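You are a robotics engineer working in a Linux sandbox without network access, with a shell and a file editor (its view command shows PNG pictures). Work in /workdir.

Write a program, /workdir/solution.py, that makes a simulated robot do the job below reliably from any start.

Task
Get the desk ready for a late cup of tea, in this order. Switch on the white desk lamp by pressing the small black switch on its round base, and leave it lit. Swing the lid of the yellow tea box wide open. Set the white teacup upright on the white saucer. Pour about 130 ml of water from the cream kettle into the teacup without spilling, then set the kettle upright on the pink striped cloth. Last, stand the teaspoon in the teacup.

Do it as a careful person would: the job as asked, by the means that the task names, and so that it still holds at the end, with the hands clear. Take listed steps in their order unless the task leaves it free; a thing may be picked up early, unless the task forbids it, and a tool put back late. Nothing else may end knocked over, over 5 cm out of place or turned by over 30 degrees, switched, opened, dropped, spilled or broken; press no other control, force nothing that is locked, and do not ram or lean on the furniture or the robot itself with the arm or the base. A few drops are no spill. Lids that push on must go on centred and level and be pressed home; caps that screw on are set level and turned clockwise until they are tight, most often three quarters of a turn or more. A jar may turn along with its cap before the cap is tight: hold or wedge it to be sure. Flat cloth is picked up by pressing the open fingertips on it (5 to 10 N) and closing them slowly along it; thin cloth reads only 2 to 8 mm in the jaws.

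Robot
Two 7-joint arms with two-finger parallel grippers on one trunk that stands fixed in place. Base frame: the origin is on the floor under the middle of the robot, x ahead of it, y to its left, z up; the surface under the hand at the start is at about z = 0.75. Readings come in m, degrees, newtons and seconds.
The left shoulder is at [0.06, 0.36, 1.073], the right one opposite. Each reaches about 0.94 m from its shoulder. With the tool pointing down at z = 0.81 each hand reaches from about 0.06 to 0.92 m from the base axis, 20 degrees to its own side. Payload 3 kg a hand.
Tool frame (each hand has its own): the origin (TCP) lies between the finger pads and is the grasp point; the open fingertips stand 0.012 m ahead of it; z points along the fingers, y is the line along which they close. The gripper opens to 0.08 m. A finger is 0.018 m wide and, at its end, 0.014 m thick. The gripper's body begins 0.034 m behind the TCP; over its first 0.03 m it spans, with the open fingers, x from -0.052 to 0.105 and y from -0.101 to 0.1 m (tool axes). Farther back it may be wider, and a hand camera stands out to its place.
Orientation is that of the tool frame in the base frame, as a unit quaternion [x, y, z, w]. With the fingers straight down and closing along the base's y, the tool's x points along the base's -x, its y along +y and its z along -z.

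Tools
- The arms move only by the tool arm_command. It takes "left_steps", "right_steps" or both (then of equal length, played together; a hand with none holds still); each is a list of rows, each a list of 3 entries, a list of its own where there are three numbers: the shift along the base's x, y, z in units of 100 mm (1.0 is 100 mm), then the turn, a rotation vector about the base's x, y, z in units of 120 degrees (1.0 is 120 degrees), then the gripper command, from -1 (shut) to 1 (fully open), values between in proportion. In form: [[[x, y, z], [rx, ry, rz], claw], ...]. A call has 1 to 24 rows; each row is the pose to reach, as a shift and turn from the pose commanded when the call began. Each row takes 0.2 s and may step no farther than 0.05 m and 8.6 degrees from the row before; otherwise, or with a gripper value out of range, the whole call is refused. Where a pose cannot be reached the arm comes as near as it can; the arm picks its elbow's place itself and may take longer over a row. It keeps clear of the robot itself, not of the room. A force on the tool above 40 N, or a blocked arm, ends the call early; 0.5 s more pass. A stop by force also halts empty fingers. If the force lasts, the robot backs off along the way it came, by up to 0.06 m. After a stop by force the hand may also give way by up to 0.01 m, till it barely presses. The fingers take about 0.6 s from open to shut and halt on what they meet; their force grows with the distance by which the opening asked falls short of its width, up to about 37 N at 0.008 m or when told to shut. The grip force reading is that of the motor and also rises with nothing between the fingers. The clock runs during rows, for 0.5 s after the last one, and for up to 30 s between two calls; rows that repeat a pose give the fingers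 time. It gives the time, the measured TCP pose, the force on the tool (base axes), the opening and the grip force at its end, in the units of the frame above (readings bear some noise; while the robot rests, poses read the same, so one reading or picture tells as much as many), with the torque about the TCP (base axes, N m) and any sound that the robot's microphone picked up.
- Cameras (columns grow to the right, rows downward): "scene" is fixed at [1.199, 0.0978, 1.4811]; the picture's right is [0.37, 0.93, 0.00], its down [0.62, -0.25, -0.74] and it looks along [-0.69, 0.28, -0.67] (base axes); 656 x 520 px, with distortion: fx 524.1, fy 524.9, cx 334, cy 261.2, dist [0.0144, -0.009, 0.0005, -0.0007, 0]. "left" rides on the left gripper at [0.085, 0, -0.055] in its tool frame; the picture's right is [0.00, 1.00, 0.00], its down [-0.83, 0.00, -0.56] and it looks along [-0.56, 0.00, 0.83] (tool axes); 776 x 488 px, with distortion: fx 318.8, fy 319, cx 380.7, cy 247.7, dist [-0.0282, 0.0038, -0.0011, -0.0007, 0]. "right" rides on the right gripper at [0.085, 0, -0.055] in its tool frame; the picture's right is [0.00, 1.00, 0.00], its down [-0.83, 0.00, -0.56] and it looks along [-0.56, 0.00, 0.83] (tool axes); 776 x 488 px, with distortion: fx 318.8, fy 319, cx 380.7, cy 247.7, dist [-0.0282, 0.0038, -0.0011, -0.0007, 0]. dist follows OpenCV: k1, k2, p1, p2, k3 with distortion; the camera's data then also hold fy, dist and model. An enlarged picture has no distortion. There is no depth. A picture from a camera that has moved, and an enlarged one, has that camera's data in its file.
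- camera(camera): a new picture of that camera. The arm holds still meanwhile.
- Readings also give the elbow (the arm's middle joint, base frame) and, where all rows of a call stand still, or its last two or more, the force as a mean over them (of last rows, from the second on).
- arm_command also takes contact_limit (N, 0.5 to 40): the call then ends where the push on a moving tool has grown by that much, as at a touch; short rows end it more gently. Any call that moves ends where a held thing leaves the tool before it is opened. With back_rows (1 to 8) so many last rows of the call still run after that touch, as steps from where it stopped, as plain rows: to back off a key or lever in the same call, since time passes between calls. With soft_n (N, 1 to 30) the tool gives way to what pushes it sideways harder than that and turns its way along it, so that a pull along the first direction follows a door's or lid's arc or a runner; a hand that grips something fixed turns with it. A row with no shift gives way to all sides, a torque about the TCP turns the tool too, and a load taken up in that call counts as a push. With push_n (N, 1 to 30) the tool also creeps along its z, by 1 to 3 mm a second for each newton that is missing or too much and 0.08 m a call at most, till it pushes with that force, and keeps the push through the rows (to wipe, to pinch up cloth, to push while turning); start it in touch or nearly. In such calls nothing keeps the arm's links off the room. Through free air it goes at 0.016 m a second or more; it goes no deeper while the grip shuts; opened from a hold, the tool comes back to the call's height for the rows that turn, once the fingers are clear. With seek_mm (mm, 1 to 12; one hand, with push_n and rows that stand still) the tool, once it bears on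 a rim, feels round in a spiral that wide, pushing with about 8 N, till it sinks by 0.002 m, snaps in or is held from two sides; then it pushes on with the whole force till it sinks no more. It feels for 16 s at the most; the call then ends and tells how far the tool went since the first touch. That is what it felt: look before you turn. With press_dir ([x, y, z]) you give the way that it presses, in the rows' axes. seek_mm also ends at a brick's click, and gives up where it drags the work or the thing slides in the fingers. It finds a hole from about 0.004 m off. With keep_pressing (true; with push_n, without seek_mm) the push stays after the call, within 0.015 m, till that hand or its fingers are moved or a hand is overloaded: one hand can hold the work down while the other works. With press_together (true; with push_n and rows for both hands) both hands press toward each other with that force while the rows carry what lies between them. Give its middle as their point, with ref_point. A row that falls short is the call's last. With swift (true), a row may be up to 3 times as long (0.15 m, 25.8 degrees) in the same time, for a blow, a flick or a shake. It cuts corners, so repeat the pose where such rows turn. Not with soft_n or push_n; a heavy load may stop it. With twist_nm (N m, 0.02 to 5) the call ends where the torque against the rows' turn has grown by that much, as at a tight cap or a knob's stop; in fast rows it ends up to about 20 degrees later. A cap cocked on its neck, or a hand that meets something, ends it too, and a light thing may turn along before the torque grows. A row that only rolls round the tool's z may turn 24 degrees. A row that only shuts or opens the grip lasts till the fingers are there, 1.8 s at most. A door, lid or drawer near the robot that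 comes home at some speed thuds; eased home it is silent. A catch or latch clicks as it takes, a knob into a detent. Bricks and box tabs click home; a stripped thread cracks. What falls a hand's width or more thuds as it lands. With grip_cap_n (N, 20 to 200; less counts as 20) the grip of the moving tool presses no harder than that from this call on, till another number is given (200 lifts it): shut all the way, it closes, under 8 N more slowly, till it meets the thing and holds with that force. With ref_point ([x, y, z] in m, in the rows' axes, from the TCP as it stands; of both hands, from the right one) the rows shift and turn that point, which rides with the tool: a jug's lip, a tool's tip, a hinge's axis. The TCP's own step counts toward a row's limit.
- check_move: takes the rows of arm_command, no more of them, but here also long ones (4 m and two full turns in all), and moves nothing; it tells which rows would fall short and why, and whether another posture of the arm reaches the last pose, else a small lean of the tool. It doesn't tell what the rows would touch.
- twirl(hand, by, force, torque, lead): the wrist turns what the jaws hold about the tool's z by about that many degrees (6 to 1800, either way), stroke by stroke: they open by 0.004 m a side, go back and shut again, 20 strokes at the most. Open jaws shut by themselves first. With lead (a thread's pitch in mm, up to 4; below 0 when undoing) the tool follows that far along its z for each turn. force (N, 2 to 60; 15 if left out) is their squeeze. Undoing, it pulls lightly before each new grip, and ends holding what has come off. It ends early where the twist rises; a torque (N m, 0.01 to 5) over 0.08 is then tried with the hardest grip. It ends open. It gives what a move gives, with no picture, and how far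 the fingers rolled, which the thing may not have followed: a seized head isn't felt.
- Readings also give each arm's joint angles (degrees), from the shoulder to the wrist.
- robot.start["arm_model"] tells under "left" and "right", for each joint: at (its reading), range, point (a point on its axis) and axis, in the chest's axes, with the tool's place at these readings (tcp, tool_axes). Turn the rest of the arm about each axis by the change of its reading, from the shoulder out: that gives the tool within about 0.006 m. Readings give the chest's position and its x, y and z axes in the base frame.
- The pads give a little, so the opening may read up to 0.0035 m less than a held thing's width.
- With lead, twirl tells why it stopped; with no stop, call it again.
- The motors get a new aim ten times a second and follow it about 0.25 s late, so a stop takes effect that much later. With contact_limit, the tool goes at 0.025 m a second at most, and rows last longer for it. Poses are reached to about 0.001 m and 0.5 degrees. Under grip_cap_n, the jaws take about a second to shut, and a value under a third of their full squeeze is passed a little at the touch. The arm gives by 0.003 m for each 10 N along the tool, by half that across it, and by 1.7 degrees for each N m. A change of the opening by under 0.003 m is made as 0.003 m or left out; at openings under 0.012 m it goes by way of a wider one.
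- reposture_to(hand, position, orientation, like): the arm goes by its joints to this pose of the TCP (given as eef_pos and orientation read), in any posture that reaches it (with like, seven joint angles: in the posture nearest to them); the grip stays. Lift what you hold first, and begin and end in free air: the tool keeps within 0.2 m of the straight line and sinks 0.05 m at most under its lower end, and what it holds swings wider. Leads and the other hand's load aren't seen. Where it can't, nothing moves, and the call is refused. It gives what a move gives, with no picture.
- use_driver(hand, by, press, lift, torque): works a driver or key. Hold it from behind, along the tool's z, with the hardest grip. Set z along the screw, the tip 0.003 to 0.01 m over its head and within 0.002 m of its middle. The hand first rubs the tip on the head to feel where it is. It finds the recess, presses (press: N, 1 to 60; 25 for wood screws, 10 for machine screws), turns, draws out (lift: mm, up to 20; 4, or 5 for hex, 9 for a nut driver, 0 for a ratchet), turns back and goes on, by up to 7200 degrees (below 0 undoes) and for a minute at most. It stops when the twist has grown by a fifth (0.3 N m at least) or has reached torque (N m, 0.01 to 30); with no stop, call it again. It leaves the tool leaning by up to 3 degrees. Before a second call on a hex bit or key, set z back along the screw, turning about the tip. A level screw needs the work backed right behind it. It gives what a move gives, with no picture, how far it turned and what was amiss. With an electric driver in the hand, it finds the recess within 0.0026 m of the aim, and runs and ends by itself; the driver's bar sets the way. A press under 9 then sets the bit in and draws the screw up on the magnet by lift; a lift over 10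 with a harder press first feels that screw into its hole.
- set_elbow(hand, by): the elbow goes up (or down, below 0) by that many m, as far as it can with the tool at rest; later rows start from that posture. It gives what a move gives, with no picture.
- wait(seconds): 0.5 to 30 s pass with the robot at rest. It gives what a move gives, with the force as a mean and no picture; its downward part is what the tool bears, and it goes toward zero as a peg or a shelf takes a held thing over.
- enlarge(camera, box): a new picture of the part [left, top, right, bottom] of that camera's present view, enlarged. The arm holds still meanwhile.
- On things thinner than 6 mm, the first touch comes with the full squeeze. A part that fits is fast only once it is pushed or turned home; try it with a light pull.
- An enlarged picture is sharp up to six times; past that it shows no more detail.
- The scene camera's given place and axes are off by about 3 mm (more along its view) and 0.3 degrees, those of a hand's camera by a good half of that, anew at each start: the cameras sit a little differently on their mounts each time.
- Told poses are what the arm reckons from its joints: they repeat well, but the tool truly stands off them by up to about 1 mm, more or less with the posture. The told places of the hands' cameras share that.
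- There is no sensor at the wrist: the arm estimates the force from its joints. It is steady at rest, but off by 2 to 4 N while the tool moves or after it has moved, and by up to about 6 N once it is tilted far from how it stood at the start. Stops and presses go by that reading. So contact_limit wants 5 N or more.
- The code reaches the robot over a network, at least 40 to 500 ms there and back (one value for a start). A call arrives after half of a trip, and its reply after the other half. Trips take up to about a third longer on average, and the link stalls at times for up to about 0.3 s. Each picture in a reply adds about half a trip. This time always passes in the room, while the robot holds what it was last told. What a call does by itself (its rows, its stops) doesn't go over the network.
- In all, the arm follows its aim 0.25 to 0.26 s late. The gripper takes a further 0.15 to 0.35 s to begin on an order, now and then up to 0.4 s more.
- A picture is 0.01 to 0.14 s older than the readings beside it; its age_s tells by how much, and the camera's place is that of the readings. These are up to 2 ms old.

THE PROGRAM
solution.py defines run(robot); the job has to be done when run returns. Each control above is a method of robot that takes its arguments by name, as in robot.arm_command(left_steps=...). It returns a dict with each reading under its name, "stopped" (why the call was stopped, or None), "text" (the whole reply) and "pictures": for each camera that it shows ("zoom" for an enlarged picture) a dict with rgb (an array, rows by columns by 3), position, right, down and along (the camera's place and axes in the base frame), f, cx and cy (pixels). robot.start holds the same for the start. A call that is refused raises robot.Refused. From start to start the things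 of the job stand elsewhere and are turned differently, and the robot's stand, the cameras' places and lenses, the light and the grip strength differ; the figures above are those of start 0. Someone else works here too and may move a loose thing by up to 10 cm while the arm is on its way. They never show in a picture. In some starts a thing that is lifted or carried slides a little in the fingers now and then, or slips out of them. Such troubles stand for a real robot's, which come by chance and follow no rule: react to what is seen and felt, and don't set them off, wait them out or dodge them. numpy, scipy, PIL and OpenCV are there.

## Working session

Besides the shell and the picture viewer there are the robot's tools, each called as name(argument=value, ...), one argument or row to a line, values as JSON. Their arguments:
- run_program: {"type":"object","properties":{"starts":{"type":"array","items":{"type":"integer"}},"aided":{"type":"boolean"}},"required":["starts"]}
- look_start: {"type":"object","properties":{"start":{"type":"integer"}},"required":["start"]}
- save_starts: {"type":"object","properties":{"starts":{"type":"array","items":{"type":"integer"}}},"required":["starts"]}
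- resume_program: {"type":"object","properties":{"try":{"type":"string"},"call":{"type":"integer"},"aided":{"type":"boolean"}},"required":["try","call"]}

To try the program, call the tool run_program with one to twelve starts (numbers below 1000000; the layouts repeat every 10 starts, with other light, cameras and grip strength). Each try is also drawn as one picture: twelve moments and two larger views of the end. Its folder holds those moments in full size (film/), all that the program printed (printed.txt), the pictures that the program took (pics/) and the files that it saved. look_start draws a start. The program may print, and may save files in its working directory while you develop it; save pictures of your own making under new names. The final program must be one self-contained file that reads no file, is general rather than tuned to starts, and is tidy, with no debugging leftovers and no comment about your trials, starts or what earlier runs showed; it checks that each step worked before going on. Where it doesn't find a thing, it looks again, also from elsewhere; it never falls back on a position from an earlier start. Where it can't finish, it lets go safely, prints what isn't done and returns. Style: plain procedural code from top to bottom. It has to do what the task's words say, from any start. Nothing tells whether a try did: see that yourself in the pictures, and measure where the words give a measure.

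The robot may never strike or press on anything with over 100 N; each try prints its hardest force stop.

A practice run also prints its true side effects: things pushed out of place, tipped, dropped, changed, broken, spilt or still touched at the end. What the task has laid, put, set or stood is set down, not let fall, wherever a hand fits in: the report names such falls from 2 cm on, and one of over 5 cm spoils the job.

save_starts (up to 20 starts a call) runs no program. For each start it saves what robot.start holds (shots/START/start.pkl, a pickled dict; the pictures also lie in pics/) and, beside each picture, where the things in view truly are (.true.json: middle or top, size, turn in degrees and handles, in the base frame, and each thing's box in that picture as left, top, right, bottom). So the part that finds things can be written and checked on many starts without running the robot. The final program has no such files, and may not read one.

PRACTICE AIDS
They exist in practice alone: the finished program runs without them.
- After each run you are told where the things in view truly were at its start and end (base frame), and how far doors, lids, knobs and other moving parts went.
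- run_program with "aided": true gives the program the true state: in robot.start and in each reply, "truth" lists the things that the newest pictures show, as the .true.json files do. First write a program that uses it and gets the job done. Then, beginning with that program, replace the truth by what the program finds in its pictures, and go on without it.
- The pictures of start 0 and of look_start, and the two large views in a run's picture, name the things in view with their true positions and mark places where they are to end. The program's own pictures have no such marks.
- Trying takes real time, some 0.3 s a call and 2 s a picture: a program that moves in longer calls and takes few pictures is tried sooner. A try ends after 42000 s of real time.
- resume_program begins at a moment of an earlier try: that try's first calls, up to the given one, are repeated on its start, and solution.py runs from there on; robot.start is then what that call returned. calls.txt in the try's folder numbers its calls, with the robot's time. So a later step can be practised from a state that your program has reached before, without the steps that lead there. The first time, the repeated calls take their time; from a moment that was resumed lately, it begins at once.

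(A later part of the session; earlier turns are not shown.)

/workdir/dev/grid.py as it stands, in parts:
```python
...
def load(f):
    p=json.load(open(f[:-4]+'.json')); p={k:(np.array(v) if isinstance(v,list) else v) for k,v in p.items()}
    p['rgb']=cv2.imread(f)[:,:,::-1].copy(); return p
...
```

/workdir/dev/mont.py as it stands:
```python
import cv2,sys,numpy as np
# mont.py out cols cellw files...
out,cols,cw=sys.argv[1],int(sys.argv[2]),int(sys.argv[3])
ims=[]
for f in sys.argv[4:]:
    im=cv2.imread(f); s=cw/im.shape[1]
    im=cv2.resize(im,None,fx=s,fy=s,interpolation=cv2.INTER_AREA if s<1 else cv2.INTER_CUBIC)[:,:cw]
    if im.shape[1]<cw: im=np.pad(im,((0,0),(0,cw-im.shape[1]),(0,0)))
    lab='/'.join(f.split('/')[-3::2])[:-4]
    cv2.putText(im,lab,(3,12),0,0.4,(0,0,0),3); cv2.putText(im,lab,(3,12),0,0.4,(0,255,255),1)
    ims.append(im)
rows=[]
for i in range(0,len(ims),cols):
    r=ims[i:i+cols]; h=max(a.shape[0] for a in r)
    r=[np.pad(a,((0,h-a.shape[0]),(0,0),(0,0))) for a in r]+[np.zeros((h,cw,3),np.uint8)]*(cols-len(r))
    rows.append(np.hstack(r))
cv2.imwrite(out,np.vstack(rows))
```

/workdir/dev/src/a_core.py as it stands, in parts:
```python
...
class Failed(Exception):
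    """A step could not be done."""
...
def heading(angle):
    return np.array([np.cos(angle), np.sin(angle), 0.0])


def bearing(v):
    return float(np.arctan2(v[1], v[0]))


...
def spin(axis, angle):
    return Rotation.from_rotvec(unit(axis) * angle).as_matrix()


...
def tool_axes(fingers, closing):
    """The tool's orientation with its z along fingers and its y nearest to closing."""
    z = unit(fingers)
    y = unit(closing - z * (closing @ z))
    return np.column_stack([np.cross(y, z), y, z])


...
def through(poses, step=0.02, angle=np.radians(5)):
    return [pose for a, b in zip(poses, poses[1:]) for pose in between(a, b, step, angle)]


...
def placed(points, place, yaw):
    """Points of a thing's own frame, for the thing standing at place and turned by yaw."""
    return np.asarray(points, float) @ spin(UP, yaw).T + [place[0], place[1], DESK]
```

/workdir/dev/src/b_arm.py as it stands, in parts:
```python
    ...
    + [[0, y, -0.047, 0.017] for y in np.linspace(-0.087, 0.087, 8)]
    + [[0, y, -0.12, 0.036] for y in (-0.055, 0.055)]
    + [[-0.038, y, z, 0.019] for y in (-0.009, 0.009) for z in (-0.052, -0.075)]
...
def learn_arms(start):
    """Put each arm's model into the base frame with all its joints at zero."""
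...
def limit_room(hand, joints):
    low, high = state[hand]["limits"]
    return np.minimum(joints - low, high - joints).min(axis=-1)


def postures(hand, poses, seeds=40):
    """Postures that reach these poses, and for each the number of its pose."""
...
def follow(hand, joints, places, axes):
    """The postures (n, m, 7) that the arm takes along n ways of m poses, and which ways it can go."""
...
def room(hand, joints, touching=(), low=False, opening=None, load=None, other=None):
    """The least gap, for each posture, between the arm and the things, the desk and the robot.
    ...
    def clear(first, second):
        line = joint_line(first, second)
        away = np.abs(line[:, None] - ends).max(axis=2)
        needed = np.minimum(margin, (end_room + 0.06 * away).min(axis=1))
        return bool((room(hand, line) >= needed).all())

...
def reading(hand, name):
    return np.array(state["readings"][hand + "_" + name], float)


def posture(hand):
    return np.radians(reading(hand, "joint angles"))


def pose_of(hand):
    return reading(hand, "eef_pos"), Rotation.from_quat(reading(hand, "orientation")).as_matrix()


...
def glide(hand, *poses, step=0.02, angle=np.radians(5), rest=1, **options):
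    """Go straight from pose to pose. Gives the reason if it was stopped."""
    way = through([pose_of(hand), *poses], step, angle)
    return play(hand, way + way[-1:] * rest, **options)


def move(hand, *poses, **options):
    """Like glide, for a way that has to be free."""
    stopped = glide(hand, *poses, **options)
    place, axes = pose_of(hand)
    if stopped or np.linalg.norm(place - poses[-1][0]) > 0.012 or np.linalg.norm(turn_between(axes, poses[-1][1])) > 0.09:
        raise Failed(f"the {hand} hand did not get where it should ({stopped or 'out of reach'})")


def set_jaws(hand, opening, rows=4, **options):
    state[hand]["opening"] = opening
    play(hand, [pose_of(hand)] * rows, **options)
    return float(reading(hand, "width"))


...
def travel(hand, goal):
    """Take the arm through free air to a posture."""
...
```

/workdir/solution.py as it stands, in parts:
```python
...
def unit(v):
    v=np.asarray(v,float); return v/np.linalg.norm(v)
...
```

View /workdir/view/m.png

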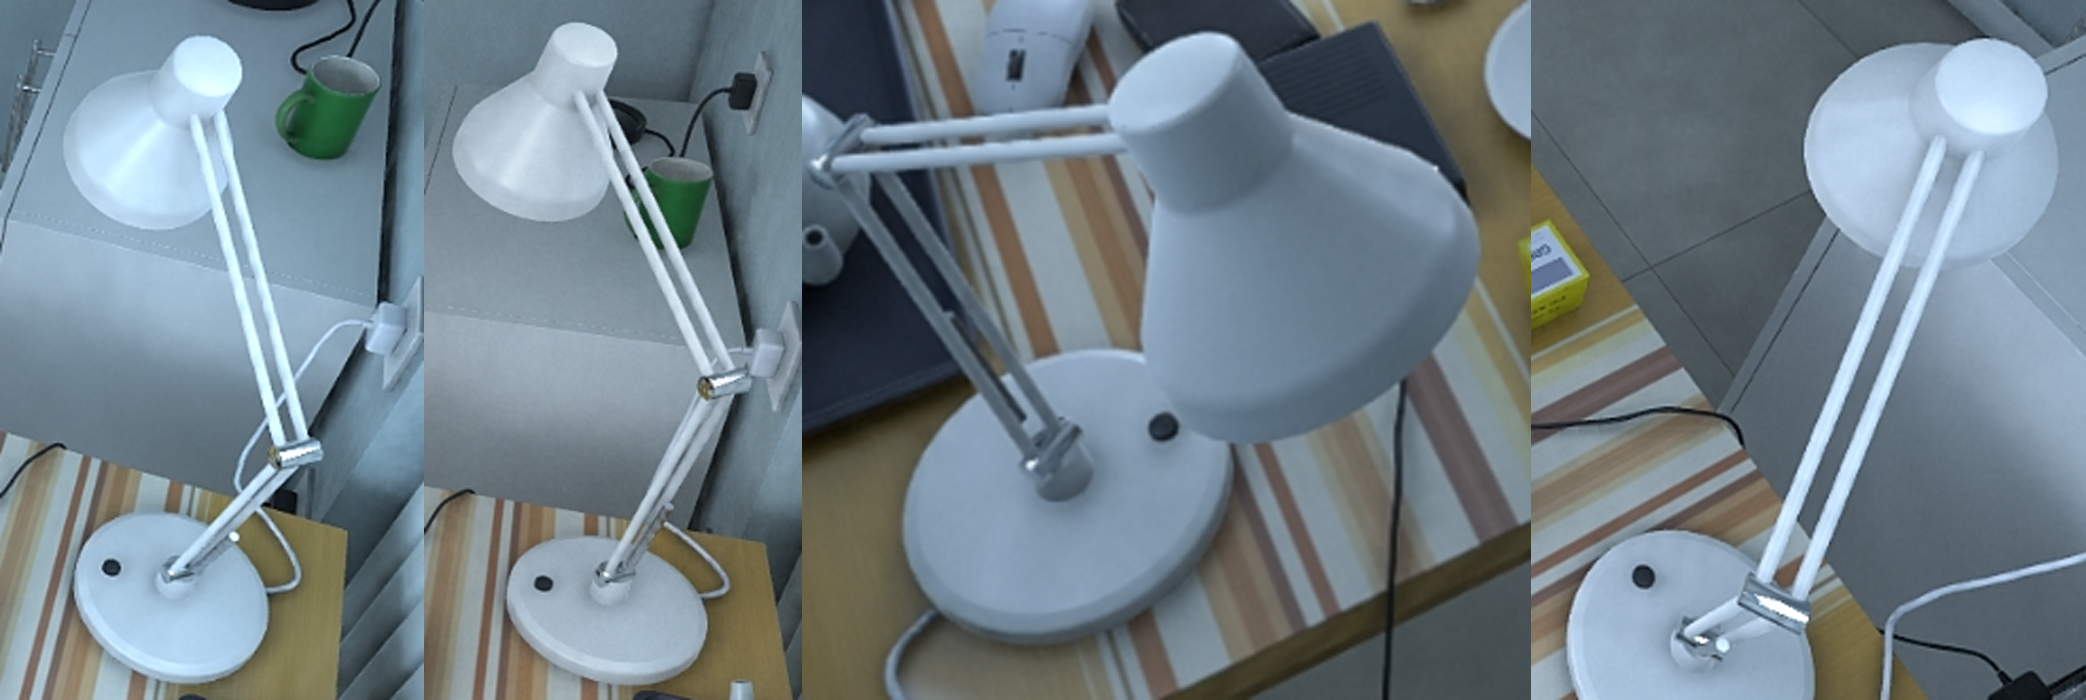

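```bash
cd /workdir
sed -i 's/\[\[0, y, -0.12, 0.036\] for y in (-0.055, 0.055)\]/[[0, y, -0.128, 0.037] for y in (-0.062, 0.062)]/' dev/src/b_arm.py
cat > dev/src/c_things.py <<'E'

# ---------------------------------------------------------------- the things' shapes

# Each in its own frame: z up from the desk, x towards the handle, the spoon's bowl, the box's
# opening edge or the lamp's shade. Cylinders are given by their two ends and their radius.
BULK = {
    "kettle": [((0, 0, 0), (0, 0, 0.06), 0.079), ((0, 0, 0.06), (0, 0, 0.12), 0.074),
               ((0, 0, 0.12), (0, 0, 0.165), 0.069), ((0, 0, 0.165), (0, 0, 0.206), 0.064),
               ((-0.06, 0, 0.17), (-0.06, 0, 0.199), 0.022), ((-0.015, 0, 0.2), (-0.015, 0, 0.229), 0.014),
               ((0.06, 0, 0.181), (0.125, 0, 0.181), 0.013), ((0.129, 0, 0.04), (0.124, 0, 0.18), 0.014),
               ((0.07, 0, 0.04), (0.125, 0, 0.05), 0.014), ((0.053, -0.092, 0.01), (0.053, -0.092, 0.028), 0.02)],
    "cup": [((0, 0, 0), (0, 0, 0.069), 0.044), ((0.056, 0, 0.01), (0.056, 0, 0.062), 0.014)],
    "saucer": [((0, 0, 0), (0, 0, 0.021), 0.076)],
    "box": [((0, y, 0), (0, y, 0.051), 0.039) for y in (-0.022, 0.022)],
    "lid": [((-0.045, y, 0.05), (-0.045, y, 0.112), 0.022) for y in (-0.03, 0, 0.03)],
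    "lamp base": [((0, 0, 0), (0, 0, 0.025), 0.087)],
    "lamp": [((0, 0, 0), (0, 0, 0.06), 0.022), ((0, 0, 0.04), (-0.047, 0, 0.28), 0.026),
             ((-0.055, 0, 0.26), (0.18, 0, 0.41), 0.026), ((0.175, 0, 0.455), (0.2, 0, 0.38), 0.04),
             ((0.203, 0, 0.385), (0.226, 0, 0.32), 0.078)],
}
TRUNK = [(np.array([-0.05, 0, 0.6]), np.array([-0.05, 0, 1.9]), 0.06)]


def obstacles():
    """The cylinders, in the base frame, of all that stands about and is not in a hand."""
    things = dict(state["things"])
    things["lamp base"] = things.get("lamp")
    things["lid"] = things.get("box") if state.get("lid open") else None
    cylinders = {"trunk": TRUNK}
    for name, shape in BULK.items():
        if things.get(name) is not None and name != state.get("carried"):
            place, yaw = things[name]
            cylinders[name] = [(*placed([foot, top], place, yaw), radius) for foot, top, radius in shape]
    return cylinders

E
cat > dev/truth.py <<'E'

# ---- dev only
import time
TR={}
_note=note
def note(reply):
    for t in reply.get('truth',[]) or []: TR[t['name']]=t
    return _note(reply)
def true_things(T=None):
    T=T or TR; out={}
    def f(n,name,off):
        if n in T:
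            a=np.radians(T[n]['yaw']); out[name]=((np.array(T[n]['centre'])-off*heading(a))[:2],a)
    f('kettle','kettle',0.031); f('teacup','cup',0.013); f('saucer','saucer',0); f('teaspoon','spoon',0)
    if 'dish cloth' in T: out['cloth']=(np.array(T['dish cloth']['centre'][:2]),0.0)
    l=T.get('tea box lid')
    if l:
        fr=-unit(np.cross(l['axis'],UP)); a=bearing(fr); out['box']=((np.array(l['pivot'])+0.030*fr)[:2],a)
        if 'tea box' in T: out['box']=(np.array(T['tea box']['centre'][:2]),a)
    if 'desk lamp switch' in T and l:
        if 'lampyaw' not in state: state['lampyaw']=np.round(a/(np.pi/4))*(np.pi/4)-np.radians(55)
        ya=state['lampyaw']; sw=np.array(T['desk lamp switch']['centre']); out['switch']=(sw[:2],0.0)
        out['lamp']=((sw-0.055*heading(ya+np.radians(58)))[:2],ya)
    return out
def begin(robot):
    state.update(robot=robot,random=np.random.default_rng(0),things={}); note(robot.start)
    learn_arms(robot.start if 'arm_model' in robot.start else ARMS); state['things'].update(true_things())
    for h in HANDS: state[h]['opening']=float(reading(h,'width'))
def snap(cam='scene'):
    return note(state['robot'].camera(camera=cam))['pictures'][cam]
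def weigh(h,tag=''):
    r=note(state['robot'].wait(seconds=1.0)); print(tag,'F',r[h+'_mean force'],'T',r[h+'_torque'],'w',r[h+'_width'],'gf',r[h+'_grasp_force'],'t',r['clock'])
def view_pose(eye,target,xdir):
    al=unit(np.asarray(target)-eye); dn=np.asarray(xdir,float); dn=unit(dn-al*(dn@al)); rt=np.cross(dn,al)
    Cw=np.column_stack([rt,dn,al]); a=unit([-0.5625,0,0.8268]); Ct=np.column_stack([[0,1,0],np.cross(a,[0,1,0]),a])
    R=Cw@Ct.T
    return np.asarray(eye)-R@np.array([0.085,0,-0.055]),R
def goto(h,ways,**kw):
    """ways: list of lists of poses; pick best way+posture, travel to its first pose; return index"""
    q,which=postures(h,[w[0] for w in ways]); best=None
    for i,w in enumerate(ways):
        qq=q[which==i]
        if not len(qq): continue
        path=[w[0]]+through(w)
        tr,able=follow(h,qq,np.array([[p[0] for p in path]]*len(qq)),np.array([[p[1] for p in path]]*len(qq)))
        gap=np.minimum(room(h,tr,**kw).min(1),room(h,qq)); lim=limit_room(h,tr).min(1)
        sc=np.where(able,np.minimum(gap,0.03)*30+np.minimum(lim,0.4)-0.03*np.abs(qq-posture(h)).sum(1),-99)
        k=sc.argmax()
        if best is None or sc[k]>best[0]: best=(sc[k],i,qq[k],gap[k],lim[k])
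    print('goto',h,'score %.2f way %d'%best[:2],np.degrees(best[2]).round(),'gap %.3f lim %.0f'%(best[3],np.degrees(best[4])))
    if best[0]<-50: raise Failed('no way')
    travel(h,best[2]); print('   got',np.degrees(posture(h)-best[2]).round(1)); return best[1]
def pz(cam,pic,P,rad):
    d=np.asarray(P,float)-pic['position']; z=d@pic['along']; c=np.array([pic['cx']+pic['f']*(d@pic['right'])/z,pic['cy']+pic['f']*(d@pic['down'])/z]); s=pic['f']*rad/z
    H,W=pic['rgb'].shape[:2]
    box=[int(max(0,c[0]-s)),int(max(0,c[1]-s)),int(min(W,c[0]+s)),int(min(H,c[1]+s))]
    return note(state['robot'].enlarge(camera=cam,box=box))['pictures']['zoom']
E
python3 - <<'E'
import pickle
s=pickle.load(open('/workdir/shots/2/start.pkl','rb'))
open('/workdir/dev/truth.py','a').write('ARMS=%r\n'%{k:s[k] for k in ('arm_model','chest position','chest axes')})
E
cat > dev/exp.sh <<'E'
#!/bin/bash
# exp.sh experiment.py : solution.py = sources (without main) + dev helpers + experiment
cd /workdir; cat $(ls dev/src/[a-y]_*.py) dev/truth.py "$@" > solution.py; python3 -m py_compile solution.py
E
chmod +x dev/exp.sh
cat > dev/e7.py <<'E'
def kt(tag=''):
    snap('left'); t=TR['kettle']; print('      kettle',t['centre'],t['yaw'],'tilt',t['tilt'],t['foot_top_z'],t['handles'])
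def run(robot):
    begin(robot); h='right'
    c,yaw=state['things']['kettle']; c=np.r_[c,DESK]; u=heading(yaw); v=np.cross(UP,u)
    goto('left',[[view_pose(c+v*0.42+u*0.05+UP*0.22,c+u*0.05+UP*0.17,UP)]])
    zt=spin(UP,np.radians(5))@v; R=tool_axes(zt,-UP); p=c+u*0.090+UP*0.181-zt*0.002
    set_jaws(h,0.05)
    tilt=lambda a:spin(-v,np.radians(a))@R
    goto(h,[[(p-zt*0.08,R),(p,R),(p+UP*0.08,R),(p+UP*0.08,tilt(70)),(p+UP*0.08,tilt(-20))]],touching=('kettle',))
    move(h,(p,R),step=0.01); weigh(h,'at'); kt()
    set_jaws(h,0); weigh(h,'shut')
    for dz in (0.01,0.025,0.05,0.08):
        print(glide(h,(p+UP*dz,R),step=0.005)); weigh(h,dz); kt()
    for a in (15,30,40,15,0,-15):
        print(glide(h,(p+UP*0.08,tilt(a)),angle=0.035)); weigh(h,a); kt()
E
dev/exp.sh dev/e7.py
```

```text
(no output)
```

run_program(
  starts=[2],
  aided=true,
)

```text
start 2: the program crashed; ended at 8 s after 4 calls; force stops 0; side effects: none; picture: runs/009_start2/film.png
truly, at the start (base frame, m): desk lamp switch middle [0.893, -0.166, 0.772], slid to -0.0 (shut 0.0, open 0.002); tea box lid middle [0.649, -0.12, 0.8], turned to -0.0 degrees (shut 0.0, open 115.0); teacup middle [0.485, -0.103, 0.781], turned 21.0 degrees; saucer middle [0.57, -0.29, 0.76], turned -90.0 degrees; kettle middle [0.391, -0.29, 0.848], turned 0.0 degrees; dish cloth middle [0.41, -0.5, 0.753], its own corners [[0.334, -0.423, 0.751], [0.333, -0.43, 0.753], [0.337, -0.429, 0.754], [0.341, -0.426, 0.756]], 27% lying open; teaspoon middle [0.6, -0.44, 0.757], turned 90.0 degrees; kettle lid middle [0.363, -0.289, 0.949], turned to -0.0 degrees (shut 0.0, open 82.0); kettle switch middle [0.415, -0.387, 0.772], turned to -0.0 degrees (shut 0.0, open 14.0); scale power key middle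 [0.588, -0.554, 0.766], slid to -0.0 (shut 0.0, open 0.002); tea box middle [0.65, -0.12, 0.774], turned -90.0 degrees
truly, at the end (base frame, m): desk lamp switch middle [0.893, -0.166, 0.772], slid to -0.0 (shut 0.0, open 0.002); tea box lid middle [0.649, -0.12, 0.8], turned to -0.0 degrees (shut 0.0, open 115.0); teacup middle [0.485, -0.103, 0.781], turned 21.0 degrees; saucer middle [0.57, -0.29, 0.76], turned -90.0 degrees; kettle middle [0.391, -0.29, 0.848], turned 0.0 degrees; dish cloth middle [0.41, -0.5, 0.753], its own corners [[0.334, -0.423, 0.751], [0.333, -0.43, 0.753], [0.337, -0.429, 0.754], [0.341, -0.426, 0.756]], 27% lying open; teaspoon middle [0.6, -0.44, 0.757], turned 90.0 degrees; kettle lid middle [0.363, -0.289, 0.949], turned to -0.0 degrees (shut 0.0, open 82.0); kettle switch middle [0.415, -0.387, 0.772], turned to -0.0 degrees (shut 0.0, open 14.0); tea box middle [0.65, -0.12, 0.774], turned -90.0 degrees; scale power key middle [0.588, -0.554, 0.766], slid to -0.0 (shut 0.0, open 0.002)
truly, parts that move: desk lamp switch slides from 0 (shut) to 2 (open) mm: -0 at the start, -0 to -0 on the way, -0 at the end; tea box lid turns from 0 (shut) to 115 (open) degrees: -0 at the start, -0 to -0 on the way, -0 at the end; kettle lid turns from 0 (shut) to 82 (open) degrees: -0 at the start, -0 to -0 on the way, -0 at the end; kettle switch turns from 0 (shut) to 14 (open) degrees: -0 at the start, -0 to -0 on the way, -0 at the end; scale power key slides from 0 (shut) to 2 (open) mm: -0 at the start, -0 to -0 on the way, -0 at the end
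goto left score 1.14 way 0 [  31.  -11.    5.  149.   81.   39. -120.] gap 0.121 lim 25
   got [-0.9  0.1  0.8 -0.   0.2  0.1 -0.1]
goto right score -99.00 way 0 [-16.  25. -14. 130.  60. 108. 109.] gap 0.032 lim -18
Traceback (most recent call last):
  File "solution.py", line 487, in run
    goto(h,[[(p-zt*0.08,R),(p,R),(p+UP*0.08,R),(p+UP*0.08,tilt(70)),(p+UP*0.08,tilt(-20))]],touching=('kettle',))
    ~~~~^^^^^^^^^^^^^^^^^^^^^^^^^^^^^^^^^^^^^^^^^^^^^^^^^^^^^^^^^^^^^^^^^^^^^^^^^^^^^^^^^^^^^^^^^^^^^^^^^^^^^^^^^
  File "solution.py", line 470, in goto
    if best[0]<-50: raise Failed('no way')
                    ^^^^^^^^^^^^^^^^^^^^^^
<run_path>.Failed: no way
```

```bash
cd /workdir; cat > dev/e7.py <<'E'
def kt(tag=''):
    snap('right'); t=TR['kettle']; print('      kettle',t['centre'],t['yaw'],'tilt',t['tilt'],t['foot_top_z'],t['handles'])
def run(robot):
    begin(robot); h='left'
    c,yaw=state['things']['kettle']; c=np.r_[c,DESK]; u=heading(yaw); v=np.cross(UP,u)
    goto('right',[[view_pose(c-v*0.42+u*0.05+UP*0.22,c+u*0.05+UP*0.17,UP)]])
    zt=spin(UP,np.radians(-5))@-v; R=tool_axes(zt,UP); p=c+u*0.090+UP*0.181-zt*0.002; print(R)
    set_jaws(h,0.05)
    tilt=lambda a:spin(-v,np.radians(a))@R
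    goto(h,[[(p-zt*0.08,R),(p,R),(p+UP*0.08,R),(p+UP*0.08,tilt(45)),(p+UP*0.08,tilt(-15))]],touching=('kettle',))
    move(h,(p,R),step=0.01); weigh(h,'at'); kt()
    set_jaws(h,0); weigh(h,'shut')
    for dz in (0.01,0.025,0.05,0.08):
        print(glide(h,(p+UP*dz,R),step=0.005)); weigh(h,dz); kt()
    for a in (15,30,40,15,0,-15):
        print(glide(h,(p+UP*0.08,tilt(a)),angle=0.035)); weigh(h,a); kt()
E
dev/exp.sh dev/e7.py
```

```text
(no output)
```

run_program(
  starts=[2],
  aided=true,
)

```text
start 2: the program crashed; ended at 7 s after 3 calls; force stops 0; side effects: none; picture: runs/010_start2/film.png
truly, at the start (base frame, m): desk lamp switch middle [0.893, -0.166, 0.772], slid to -0.0 (shut 0.0, open 0.002); tea box lid middle [0.649, -0.12, 0.8], turned to -0.0 degrees (shut 0.0, open 115.0); teacup middle [0.485, -0.103, 0.781], turned 21.0 degrees; saucer middle [0.57, -0.29, 0.76], turned -90.0 degrees; kettle middle [0.391, -0.29, 0.848], turned 0.0 degrees; dish cloth middle [0.41, -0.5, 0.753], its own corners [[0.334, -0.423, 0.751], [0.333, -0.43, 0.753], [0.337, -0.429, 0.754], [0.341, -0.426, 0.756]], 27% lying open; teaspoon middle [0.6, -0.44, 0.757], turned 90.0 degrees; kettle lid middle [0.363, -0.289, 0.949], turned to -0.0 degrees (shut 0.0, open 82.0); kettle switch middle [0.415, -0.387, 0.772], turned to -0.0 degrees (shut 0.0, open 14.0); scale power key middle [0.588, -0.554, 0.766], slid to -0.0 (shut 0.0, open 0.002); tea box middle [0.65, -0.12, 0.774], turned -90.0 degrees
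truly, at the end (base frame, m): desk lamp switch middle [0.893, -0.166, 0.772], slid to -0.0 (shut 0.0, open 0.002); tea box lid middle [0.649, -0.12, 0.8], turned to -0.0 degrees (shut 0.0, open 115.0); teacup middle [0.485, -0.103, 0.781], turned 21.0 degrees; saucer middle [0.57, -0.29, 0.76], turned -90.0 degrees; kettle middle [0.391, -0.29, 0.848], turned 0.0 degrees; dish cloth middle [0.41, -0.5, 0.753], its own corners [[0.334, -0.423, 0.751], [0.333, -0.43, 0.753], [0.337, -0.429, 0.754], [0.341, -0.426, 0.756]], 27% lying open; teaspoon middle [0.6, -0.44, 0.757], turned 90.0 degrees; scale tare key middle [0.573, -0.665, 0.766], slid to -0.0 (shut 0.0, open 0.002); scale power key middle [0.588, -0.554, 0.766], slid to -0.0 (shut 0.0, open 0.002); kettle switch middle [0.415, -0.387, 0.772], turned to -0.0 degrees (shut 0.0, open 14.0); kettle lid middle [0.363, -0.289, 0.949], turned to -0.0 degrees (shut 0.0, open 82.0); desk scale middle [0.656, -0.62, 0.759], turned -98.0 degrees; tea box middle [0.65, -0.12, 0.774], turned -90.0 degrees; exercise book's left page middle [0.639, -0.901, 0.754], its own corners [[0.527, -0.846, 0.753], [0.544, -0.983, 0.752], [0.752, -0.956, 0.752], [0.735, -0.82, 0.756]], 100% lying open; exercise book cover middle [0.64, -0.903, 0.752], turned to 0.0 degrees (shut 180.0, open 0.0)
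truly, parts that move: desk lamp switch slides from 0 (shut) to 2 (open) mm: -0 at the start, -0 to -0 on the way, -0 at the end; tea box lid turns from 0 (shut) to 115 (open) degrees: -0 at the start, -0 to -0 on the way, -0 at the end; kettle lid turns from 0 (shut) to 82 (open) degrees: -0 at the start, -0 to -0 on the way, -0 at the end; kettle switch turns from 0 (shut) to 14 (open) degrees: -0 at the start, -0 to -0 on the way, -0 at the end; scale power key slides from 0 (shut) to 2 (open) mm: -0 at the start, -0 to -0 on the way, -0 at the end; scale tare key slides from 0 (shut) to 2 (open) mm: -0 at the start, -0 to -0 on the way, -0 at the end; exercise book cover turns from 180 (shut) to 0 (open) degrees: 0 at the start, 0 to 0 on the way, 0 at the end
goto right score 1.13 way 0 [  55.  -40.  -97.  124.   -0.   82. -122.] gap 0.135 lim 50
   got [-0.1 -0.9  0.3  0.1 -0.7 -0.   0.6]
[[ 0.9961947   0.         -0.08715574]
 [-0.08715574  0.         -0.9961947 ]
 [ 0.          1.          0.        ]]
goto left score -99.00 way 0 [ 22.  37.  24. 113. 117.  61. 111.] gap 0.003 lim -14
Traceback (most recent call last):
  File "solution.py", line 487, in run
    goto(h,[[(p-zt*0.08,R),(p,R),(p+UP*0.08,R),(p+UP*0.08,tilt(45)),(p+UP*0.08,tilt(-15))]],touching=('kettle',))
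    ~~~~^^^^^^^^^^^^^^^^^^^^^^^^^^^^^^^^^^^^^^^^^^^^^^^^^^^^^^^^^^^^^^^^^^^^^^^^^^^^^^^^^^^^^^^^^^^^^^^^^^^^^^^^^
  File "solution.py", line 470, in goto
    if best[0]<-50: raise Failed('no way')
                    ^^^^^^^^^^^^^^^^^^^^^^
<run_path>.Failed: no way
```

```bash
cd /workdir; cat > dev/off.py <<'E'
import sys,pickle,json,glob
for f in sorted(glob.glob('/workdir/dev/src/[a-y]_*.py')): exec(compile(open(f).read(),f,'exec'))
exec(open('/workdir/dev/truth.py').read())
np.set_printoptions(precision=3,suppress=True,linewidth=200)
class Refused(Exception): pass
class Fake:
    Refused=Refused
    def __init__(s,i):
        s.start=pickle.load(open(f'/workdir/shots/{i}/start.pkl','rb')); s.start['truth']=[t for c in ('scene','left','right') for t in json.load(open(f'/workdir/shots/{i}/pics/000_{c}.true.json'))['things']]
def load_start(i):
    state.clear(); TR.clear(); r=Fake(i); begin(r); return r
E
cat > dev/t1.py <<'E'
exec(open('/workdir/dev/off.py').read())
for i in (0,1,2,3,4,5,7,8):
    load_start(i); state['things'].pop('cup')
    c,yaw=state['things']['kettle']; c=np.r_[c,DESK]; u=heading(yaw); v=np.cross(UP,u); out=[]
    for h in HANDS:
      for side in (1,-1):
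        for camout,sk in ((1,5),(-1,25)):
            zt=spin(UP,np.radians(sk*side))@(side*v); R=tool_axes(zt,-UP*side*camout); p=c+u*0.090+UP*0.181-zt*0.002
            tilt=lambda a:spin(-v,np.radians(a))@R
            w=[(p-zt*0.06,R),(p,R),(p+UP*0.08,R),(p+UP*0.08,tilt(45)),(p+UP*0.08,tilt(-15))]
            q,_=postures(h,w[:1],80)
            if not len(q): continue
            path=w[:1]+through(w)
            tr,able=follow(h,q,np.array([[a[0] for a in path]]*len(q)),np.array([[a[1] for a in path]]*len(q)))
            able&=room(h,tr,touching=('kettle',),other=False).min(1)>0.005
            if able.any(): out.append('%s%+d cam%+d lim%.0f'%(h[0],side,camout,np.degrees(limit_room(h,tr[able]).min(1).max())))
    print(i,c[:2],round(np.degrees(yaw)),out)
E
python3 dev/t1.py
```

```text
Traceback (most recent call last):
  File "/workdir/dev/t1.py", line 15, in <module>
    able&=room(h,tr,touching=('kettle',),other=False).min(1)>0.005
          ~~~~^^^^^^^^^^^^^^^^^^^^^^^^^^^^^^^^^^^^^^^
  File "/workdir/dev/src/b_arm.py", line 151, in room
    return np.concatenate([room(hand, p, touching, low, opening, load, other) for p in parts]).reshape(shape)
                           ~~~~^^^^^^^^^^^^^^^^^^^^^^^^^^^^^^^^^^^^^^^^^^^^^^
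  File "/workdir/dev/src/b_arm.py", line 151, in room
    return np.concatenate([room(hand, p, touching, low, opening, load, other) for p in parts]).reshape(shape)
                           ~~~~^^^^^^^^^^^^^^^^^^^^^^^^^^^^^^^^^^^^^^^^^^^^^^
  File "/workdir/dev/src/b_arm.py", line 151, in room
    return np.concatenate([room(hand, p, touching, low, opening, load, other) for p in parts]).reshape(shape)
                           ~~~~^^^^^^^^^^^^^^^^^^^^^^^^^^^^^^^^^^^^^^^^^^^^^^
  File "/workdir/dev/src/b_arm.py", line 150, in room
    parts = np.array_split(joints, len(joints) // 1000)
RecursionError: maximum recursion depth exceeded
```

```bash
cd /workdir; sed -i 's|len(joints) // 1000)|len(joints) // 1000 + 1)|' dev/src/b_arm.py; time python3 dev/t1.py
```

```text
0 [0.389 0.141] 121 ['l+1 cam+1 lim43', 'l+1 cam-1 lim7', 'r-1 cam+1 lim39', 'r-1 cam-1 lim39']
1 [ 0.39  -0.369] 177 ['l+1 cam+1 lim17', 'r+1 cam+1 lim14', 'r-1 cam+1 lim11']
2 [ 0.36 -0.29] 0 ['l-1 cam-1 lim51', 'r+1 cam-1 lim39', 'r-1 cam+1 lim47', 'r-1 cam-1 lim40']
3 [ 0.41 -0.34] 0 ['l-1 cam-1 lim38', 'r+1 cam-1 lim51', 'r-1 cam+1 lim48', 'r-1 cam-1 lim40']
4 [ 0.316 -0.3  ] 21 ['l-1 cam-1 lim40', 'r+1 cam+1 lim17', 'r+1 cam-1 lim41', 'r-1 cam+1 lim31', 'r-1 cam-1 lim17']
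5 [0.46  0.121] 45 ['l-1 cam+1 lim17', 'l-1 cam-1 lim26']
7 [ 0.353 -0.333] 179 ['l+1 cam+1 lim8', 'r+1 cam+1 lim13']
8 [ 0.333 -0.137] 80 ['l+1 cam+1 lim38', 'l+1 cam-1 lim6', 'l-1 cam-1 lim11', 'r+1 cam+1 lim18', 'r+1 cam-1 lim42', 'r-1 cam-1 lim27']
real	0m5.002s
user	0m5.034s
sys	0m0.128s
```

```bash
cd /workdir; cat > dev/e7.py <<'E'
def kt(tag=''):
    snap('scene'); t=TR['kettle']; print('      kettle',t['centre'],t['yaw'],'tilt',t['tilt'],t['foot_top_z'],t['handles'])
def run(robot):
    begin(robot); h='left'
    c,yaw=state['things']['kettle']; c=np.r_[c,DESK]; u=heading(yaw); v=np.cross(UP,u)
    goto('right',[[(np.array([0.35,-0.5,1.1]),pose_of('right')[1])]])
    zt=spin(UP,np.radians(5))@v; R=tool_axes(zt,-UP); p=c+u*0.090+UP*0.181-zt*0.002; print(R)
    set_jaws(h,0.05)
    tilt=lambda a:spin(-v,np.radians(a))@R
    goto(h,[[(p-zt*0.06,R),(p,R),(p+UP*0.08,R),(p+UP*0.08,tilt(45)),(p+UP*0.08,tilt(-15))]],touching=('kettle',))
    move(h,(p,R),step=0.01); weigh(h,'at'); kt()
    set_jaws(h,0); weigh(h,'shut')
    for dz in (0.01,0.025,0.05,0.08):
        print(glide(h,(p+UP*dz,R),step=0.005)); weigh(h,dz); kt()
    for a in (15,30,40,15,0,-15):
        print(glide(h,(p+UP*0.08,tilt(a)),angle=0.035)); weigh(h,a); kt()
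E
dev/exp.sh dev/e7.py
```

```text
(no output)
```

run_program(
  starts=[0],
  aided=true,
)

```text
start 0: the program ran to its end; ended at 57 s after 39 calls; force stops 0; side effects: kettle is still touched; picture: runs/011_start0/film.png
truly, at the start (base frame, m): desk lamp switch middle [0.749, 0.585, 0.772], slid to -0.0 (shut 0.0, open 0.002); tea box lid middle [0.544, 0.445, 0.8], turned to -0.0 degrees (shut 0.0, open 115.0); teacup middle [0.436, 0.391, 0.781], turned 140.0 degrees; saucer middle [0.608, 0.269, 0.76], turned -45.0 degrees; kettle middle [0.373, 0.168, 0.848], turned 121.0 degrees; dish cloth middle [0.643, 0.007, 0.753], its own corners [[0.535, 0.008, 0.751], [0.539, 0.002, 0.753], [0.542, 0.006, 0.754], [0.543, 0.011, 0.756]], 27% lying open; teaspoon middle [0.779, 0.176, 0.757], turned 59.0 degrees; kettle lid middle [0.387, 0.143, 0.949], turned to -0.0 degrees (shut 0.0, open 82.0); kettle switch middle [0.444, 0.238, 0.772], turned to -0.0 degrees (shut 0.0, open 14.0); tea box middle [0.544, 0.445, 0.774], turned -45.0 degrees
truly, at the end (base frame, m): desk lamp switch middle [0.749, 0.585, 0.772], slid to -0.0 (shut 0.0, open 0.002); tea box lid middle [0.544, 0.445, 0.8], turned to -0.0 degrees (shut 0.0, open 115.0); teacup middle [0.436, 0.391, 0.781], turned 140.0 degrees; saucer middle [0.608, 0.269, 0.76], turned -45.0 degrees; kettle middle [0.369, 0.168, 0.926], turned 119.0 degrees; dish cloth middle [0.643, 0.007, 0.753], its own corners [[0.535, 0.008, 0.751], [0.539, 0.002, 0.753], [0.542, 0.006, 0.754], [0.543, 0.011, 0.756]], 27% lying open; teaspoon middle [0.779, 0.176, 0.757], turned 59.0 degrees; kettle lid middle [0.388, 0.135, 1.023], turned to -0.0 degrees (shut 0.0, open 82.0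); kettle switch middle [0.437, 0.242, 0.852], turned to -0.0 degrees (shut 0.0, open 14.0); tea box middle [0.544, 0.445, 0.774], turned -45.0 degrees
truly, parts that move: desk lamp switch slides from 0 (shut) to 2 (open) mm: -0 at the start, -0 to -0 on the way, -0 at the end; tea box lid turns from 0 (shut) to 115 (open) degrees: -0 at the start, -0 to -0 on the way, -0 at the end; kettle lid turns from 0 (shut) to 82 (open) degrees: -0 at the start, -0 to -0 on the way, -0 at the end; kettle switch turns from 0 (shut) to 14 (open) degrees: -0 at the start, -0 to -0 on the way, -0 at the end
goto right score 1.17 way 0 [ 26. -58. -41. 150. -34.  82.   7.] gap 0.101 lim 24
   got [-1.1  0.9  0.7 -0.   0.8 -0.6 -1. ]
[[-0.58778525  0.         -0.80901699]
 [ 0.80901699  0.         -0.58778525]
 [ 0.         -1.          0.        ]]
goto left score 0.88 way 0 [-13.  29.   9. 122.  33. 113. -71.] gap 0.020 lim 40
   got [-0.5  0.   0.6  0.  -0.3 -0.   0.3]
at F [-1.29, 2.01, -1.54] T [-0.14, 0.3, 0.56] w 0.05 gf 0.1 t 11.9
      kettle [0.373, 0.168, 0.848] 121.0 tilt 0 [0.75, 0.946] [[0.325, 0.248, 0.863]]
shut F [-0.61, 2.65, -1.55] T [-0.36, 0.12, 0.52] w 0.0256 gf 37.1 t 16.3
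None
0.01 F [-0.17, 0.95, -15.92] T [0.56, 0.74, 0.44] w 0.0259 gf 37.2 t 19.4
      kettle [0.369, 0.173, 0.856] 121.0 tilt 5 [0.75, 0.962] [[0.322, 0.252, 0.878]]
None
0.025 F [-0.74, 0.48, -16.31] T [0.6, 0.8, 0.46] w 0.0263 gf 36.8 t 22.7
      kettle [0.368, 0.172, 0.87] 121.0 tilt 5 [0.762, 0.978] [[0.321, 0.251, 0.893]]
None
0.05 F [-1.67, 0.84, -15.62] T [0.57, 0.64, 0.36] w 0.0266 gf 36.7 t 26.4
      kettle [0.368, 0.175, 0.894] 121.0 tilt 6 [0.784, 1.004] [[0.321, 0.253, 0.919]]
None
0.08 F [-0.32, 1.3, -15.3] T [0.64, 0.62, 0.55] w 0.0266 gf 36.9 t 30.2
      kettle [0.368, 0.174, 0.924] 121.0 tilt 6 [0.814, 1.034] [[0.321, 0.252, 0.949]]
None
15 F [-0.94, 0.17, -14.96] T [0.25, 0.39, 0.57] w 0.0266 gf 36.8 t 34.5
      kettle [0.356, 0.194, 0.913] 121.0 tilt 21 [0.783, 1.044] [[0.314, 0.264, 0.961]]
None
30 F [-0.97, 0.76, -15.4] T [-0.11, 0.21, 0.45] w 0.0259 gf 37.0 t 39.6
      kettle [0.343, 0.214, 0.909] 121.0 tilt 34 [0.766, 1.052] [[0.308, 0.274, 0.974]]
None
40 F [-0.74, 0.43, -15.52] T [-0.35, 0.11, 0.36] w 0.0259 gf 36.5 t 43.4
      kettle [0.336, 0.228, 0.91] 122.0 tilt 44 [0.764, 1.057] [[0.306, 0.277, 0.986]]
None
15 F [-2.38, 0.6, -15.03] T [0.3, 0.4, 0.46] w 0.0259 gf 37.0 t 48.7
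      kettle [0.358, 0.192, 0.913] 121.0 tilt 19 [0.785, 1.042] [[0.315, 0.264, 0.958]]
None
0 F [-2.18, 1.5, -14.4] T [0.84, 0.57, 0.56] w 0.0266 gf 37.3 t 53.0
      kettle [0.366, 0.176, 0.922] 121.0 tilt 9 [0.808, 1.035] [[0.32, 0.253, 0.95]]
None
-15 F [-0.86, 1.21, -14.73] T [0.76, 0.54, 0.5] w 0.0292 gf 36.9 t 57.2
      kettle [0.369, 0.168, 0.926] 119.0 tilt 6 [0.816, 1.035] [[0.324, 0.249, 0.951]]
```

```bash
cd /workdir
cat > dev/e8.py <<'E'
def bt(tag=''):
    snap('right'); t=TR['tea box lid']; b=TR['tea box']; print(tag,'lid',t['now'],'box',b['centre'],b['yaw'],b['tilt'],'F',reading('left','force'))
def run(robot):
    begin(robot); h='left'
    c,yaw=state['things']['box']; c=np.r_[c,DESK]; f=heading(yaw); v=np.cross(UP,f)
    goto('right',[[view_pose(c+v*0.26+f*0.02+UP*0.10,c+f*0.02+UP*0.06,UP)]])
    al=np.radians(30); zt=-UP*np.cos(al)-f*np.sin(al); R=tool_axes(zt,v); print(R)
    fw=R[:,0]*np.sign(R[:,0]@-f)
    corner=zt*0.011+fw*0.008
    P=lambda x,z:(c+f*x+UP*z-corner,R)
    set_jaws(h,0.0)
    goto(h,[[P(0.05,0.12),P(0.04,0.04),P(0,0.08),P(-0.05,0.09)]],touching=('box',),low=True)
    move(h,P(0.042,0.039),step=0.01); bt('at')
    for x,z in ((0.031,0.039),(0.029,0.039),(0.029,0.046),(0.029,0.052),(0.024,0.058),(0.015,0.068),(0.0,0.083),(-0.015,0.088),(-0.03,0.088),(-0.042,0.085),(-0.02,0.095),(0.03,0.12)):
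        glide(h,P(x,z),step=0.003); bt((x,z)); pz('right',robot.camera(camera='right')['pictures']['right'],c+UP*0.07,0.05)
E
dev/exp.sh dev/e8.py
```

```text
(no output)
```

run_program(
  starts=[2],
  aided=true,
)

```text
start 2: the program ran to its end; ended at 51 s after 56 calls; force stops 0; side effects: none; picture: runs/012_start2/film.png
truly, at the start (base frame, m): desk lamp switch middle [0.893, -0.166, 0.772], slid to -0.0 (shut 0.0, open 0.002); tea box lid middle [0.649, -0.12, 0.8], turned to -0.0 degrees (shut 0.0, open 115.0); teacup middle [0.485, -0.103, 0.781], turned 21.0 degrees; saucer middle [0.57, -0.29, 0.76], turned -90.0 degrees; kettle middle [0.391, -0.29, 0.848], turned 0.0 degrees; dish cloth middle [0.41, -0.5, 0.753], its own corners [[0.334, -0.423, 0.751], [0.333, -0.43, 0.753], [0.337, -0.429, 0.754], [0.341, -0.426, 0.756]], 27% lying open; teaspoon middle [0.6, -0.44, 0.757], turned 90.0 degrees; kettle lid middle [0.363, -0.289, 0.949], turned to -0.0 degrees (shut 0.0, open 82.0); kettle switch middle [0.415, -0.387, 0.772], turned to -0.0 degrees (shut 0.0, open 14.0); scale power key middle [0.588, -0.554, 0.766], slid to -0.0 (shut 0.0, open 0.002); tea box middle [0.65, -0.12, 0.774], turned -90.0 degrees
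truly, at the end (base frame, m): desk lamp switch middle [0.893, -0.166, 0.772], slid to -0.0 (shut 0.0, open 0.002); tea box lid middle [0.694, -0.12, 0.831], turned to 98.7 degrees (shut 0.0, open 115.0); teacup middle [0.485, -0.103, 0.781], turned 21.0 degrees; saucer middle [0.57, -0.29, 0.76], turned -90.0 degrees; kettle middle [0.391, -0.29, 0.848], turned 0.0 degrees; dish cloth middle [0.41, -0.5, 0.753], its own corners [[0.334, -0.423, 0.751], [0.333, -0.43, 0.753], [0.337, -0.429, 0.754], [0.341, -0.426, 0.756]], 27% lying open; teaspoon middle [0.6, -0.44, 0.757], turned 90.0 degrees; vacuum packet of tea middle [0.659, -0.119, 0.775], turned -90.0 degrees; vacuum packet of tea middle [0.66, -0.148, 0.775], turned -90.0 degrees; vacuum packet of tea middle [0.66, -0.091, 0.775], turned -89.0 degrees; tea box middle [0.659, -0.119, 0.774], turned -90.0 degrees; game console middle [0.74, -0.31, 0.767], turned -90.0 degrees; wallet middle [0.775, -0.45, 0.759], turned -78.0 degrees; kettle lid middle [0.363, -0.289, 0.949], turned to -0.0 degrees (shut 0.0, open 82.0); scale power key middle [0.588, -0.554, 0.766], slid to -0.0 (shut 0.0, open 0.002); desk lamp middle [0.89, -0.081, 0.978], turned -145.0 degrees
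truly, parts that move: desk lamp switch slides from 0 (shut) to 2 (open) mm: -0 at the start, -0 to -0 on the way, -0 at the end; tea box lid turns from 0 (shut) to 115 (open) degrees: -0 at the start, -0 to 98.7 on the way, 98.7 at the end; kettle lid turns from 0 (shut) to 82 (open) degrees: -0 at the start, -0 to -0 on the way, -0 at the end; kettle switch turns from 0 (shut) to 14 (open) degrees: -0 at the start, -0 to -0 on the way, -0 at the end; scale power key slides from 0 (shut) to 2 (open) mm: -0 at the start, -0 to -0 on the way, -0 at the end; scale tare key slides from 0 (shut) to 2 (open) mm: -0 at the start, -0 to -0 on the way, -0 at the end
goto right score 1.14 way 0 [  -6.   26.    3.  117.   58.   58. -135.] gap 0.033 lim 57
   got [-1.3  0.2  1.2 -0.1 -0.5 -0.1  0.3]
[[ 8.66025404e-01  1.22464680e-16  5.00000000e-01]
 [ 1.06057524e-16 -1.00000000e+00  6.12323400e-17]
 [ 5.00000000e-01  0.00000000e+00 -8.66025404e-01]]
goto left score 0.17 way 0 [ 39.  36.   5. 101. -52.  29. -94.] gap -0.003 lim 48
   got [-0.8  0.2  1.1 -0.2 -0.9  0.7  0.3]
at lid -0.0 box [0.65, -0.12, 0.774] -90.0 0 F [ 1.8  0.1 -2.1]
(0.031, 0.039) lid -0.0 box [0.65, -0.12, 0.774] -90.0 0 F [ 0.7 -2.4 -1.5]
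(0.029, 0.039) lid -0.0 box [0.652, -0.12, 0.774] -90.0 0 F [ 1.7 -2.  -1.4]
(0.029, 0.046) lid 0.1 box [0.652, -0.12, 0.774] -90.0 0 F [ 1.2 -1.  -2.8]
(0.029, 0.052) lid 5.0 box [0.653, -0.12, 0.774] -90.0 0 F [ 2.1 -1.3 -3.4]
(0.024, 0.058) lid 13.2 box [0.655, -0.12, 0.774] -91.0 0 F [ 0.  -1.7 -3. ]
(0.015, 0.068) lid 25.9 box [0.657, -0.119, 0.774] -91.0 0 F [ 0.6 -0.9 -1.7]
(0.0, 0.083) lid 46.9 box [0.658, -0.119, 0.774] -91.0 0 F [ 0.7  0.4 -3.5]
(-0.015, 0.088) lid 60.2 box [0.659, -0.119, 0.774] -90.0 0 F [-0.9 -1.6 -1. ]
(-0.03, 0.088) lid 78.8 box [0.659, -0.119, 0.774] -90.0 0 F [ 0.  -0.5 -2.3]
(-0.042, 0.085) lid 98.7 box [0.659, -0.119, 0.774] -90.0 0 F [ 1.4 -2.1 -1.8]
(-0.02, 0.095) lid 98.7 box [0.659, -0.119, 0.774] -90.0 0 F [ 1.8 -1.6 -2. ]
(0.03, 0.12) lid 98.7 box [0.659, -0.119, 0.774] -90.0 0 F [ 4.  -1.8 -2.7]
```

```bash
cd /workdir; python3 dev/mont.py view/m.png 4 400 $(ls runs/012*/pics/*zoom.png)
```

```text
(no output)
```

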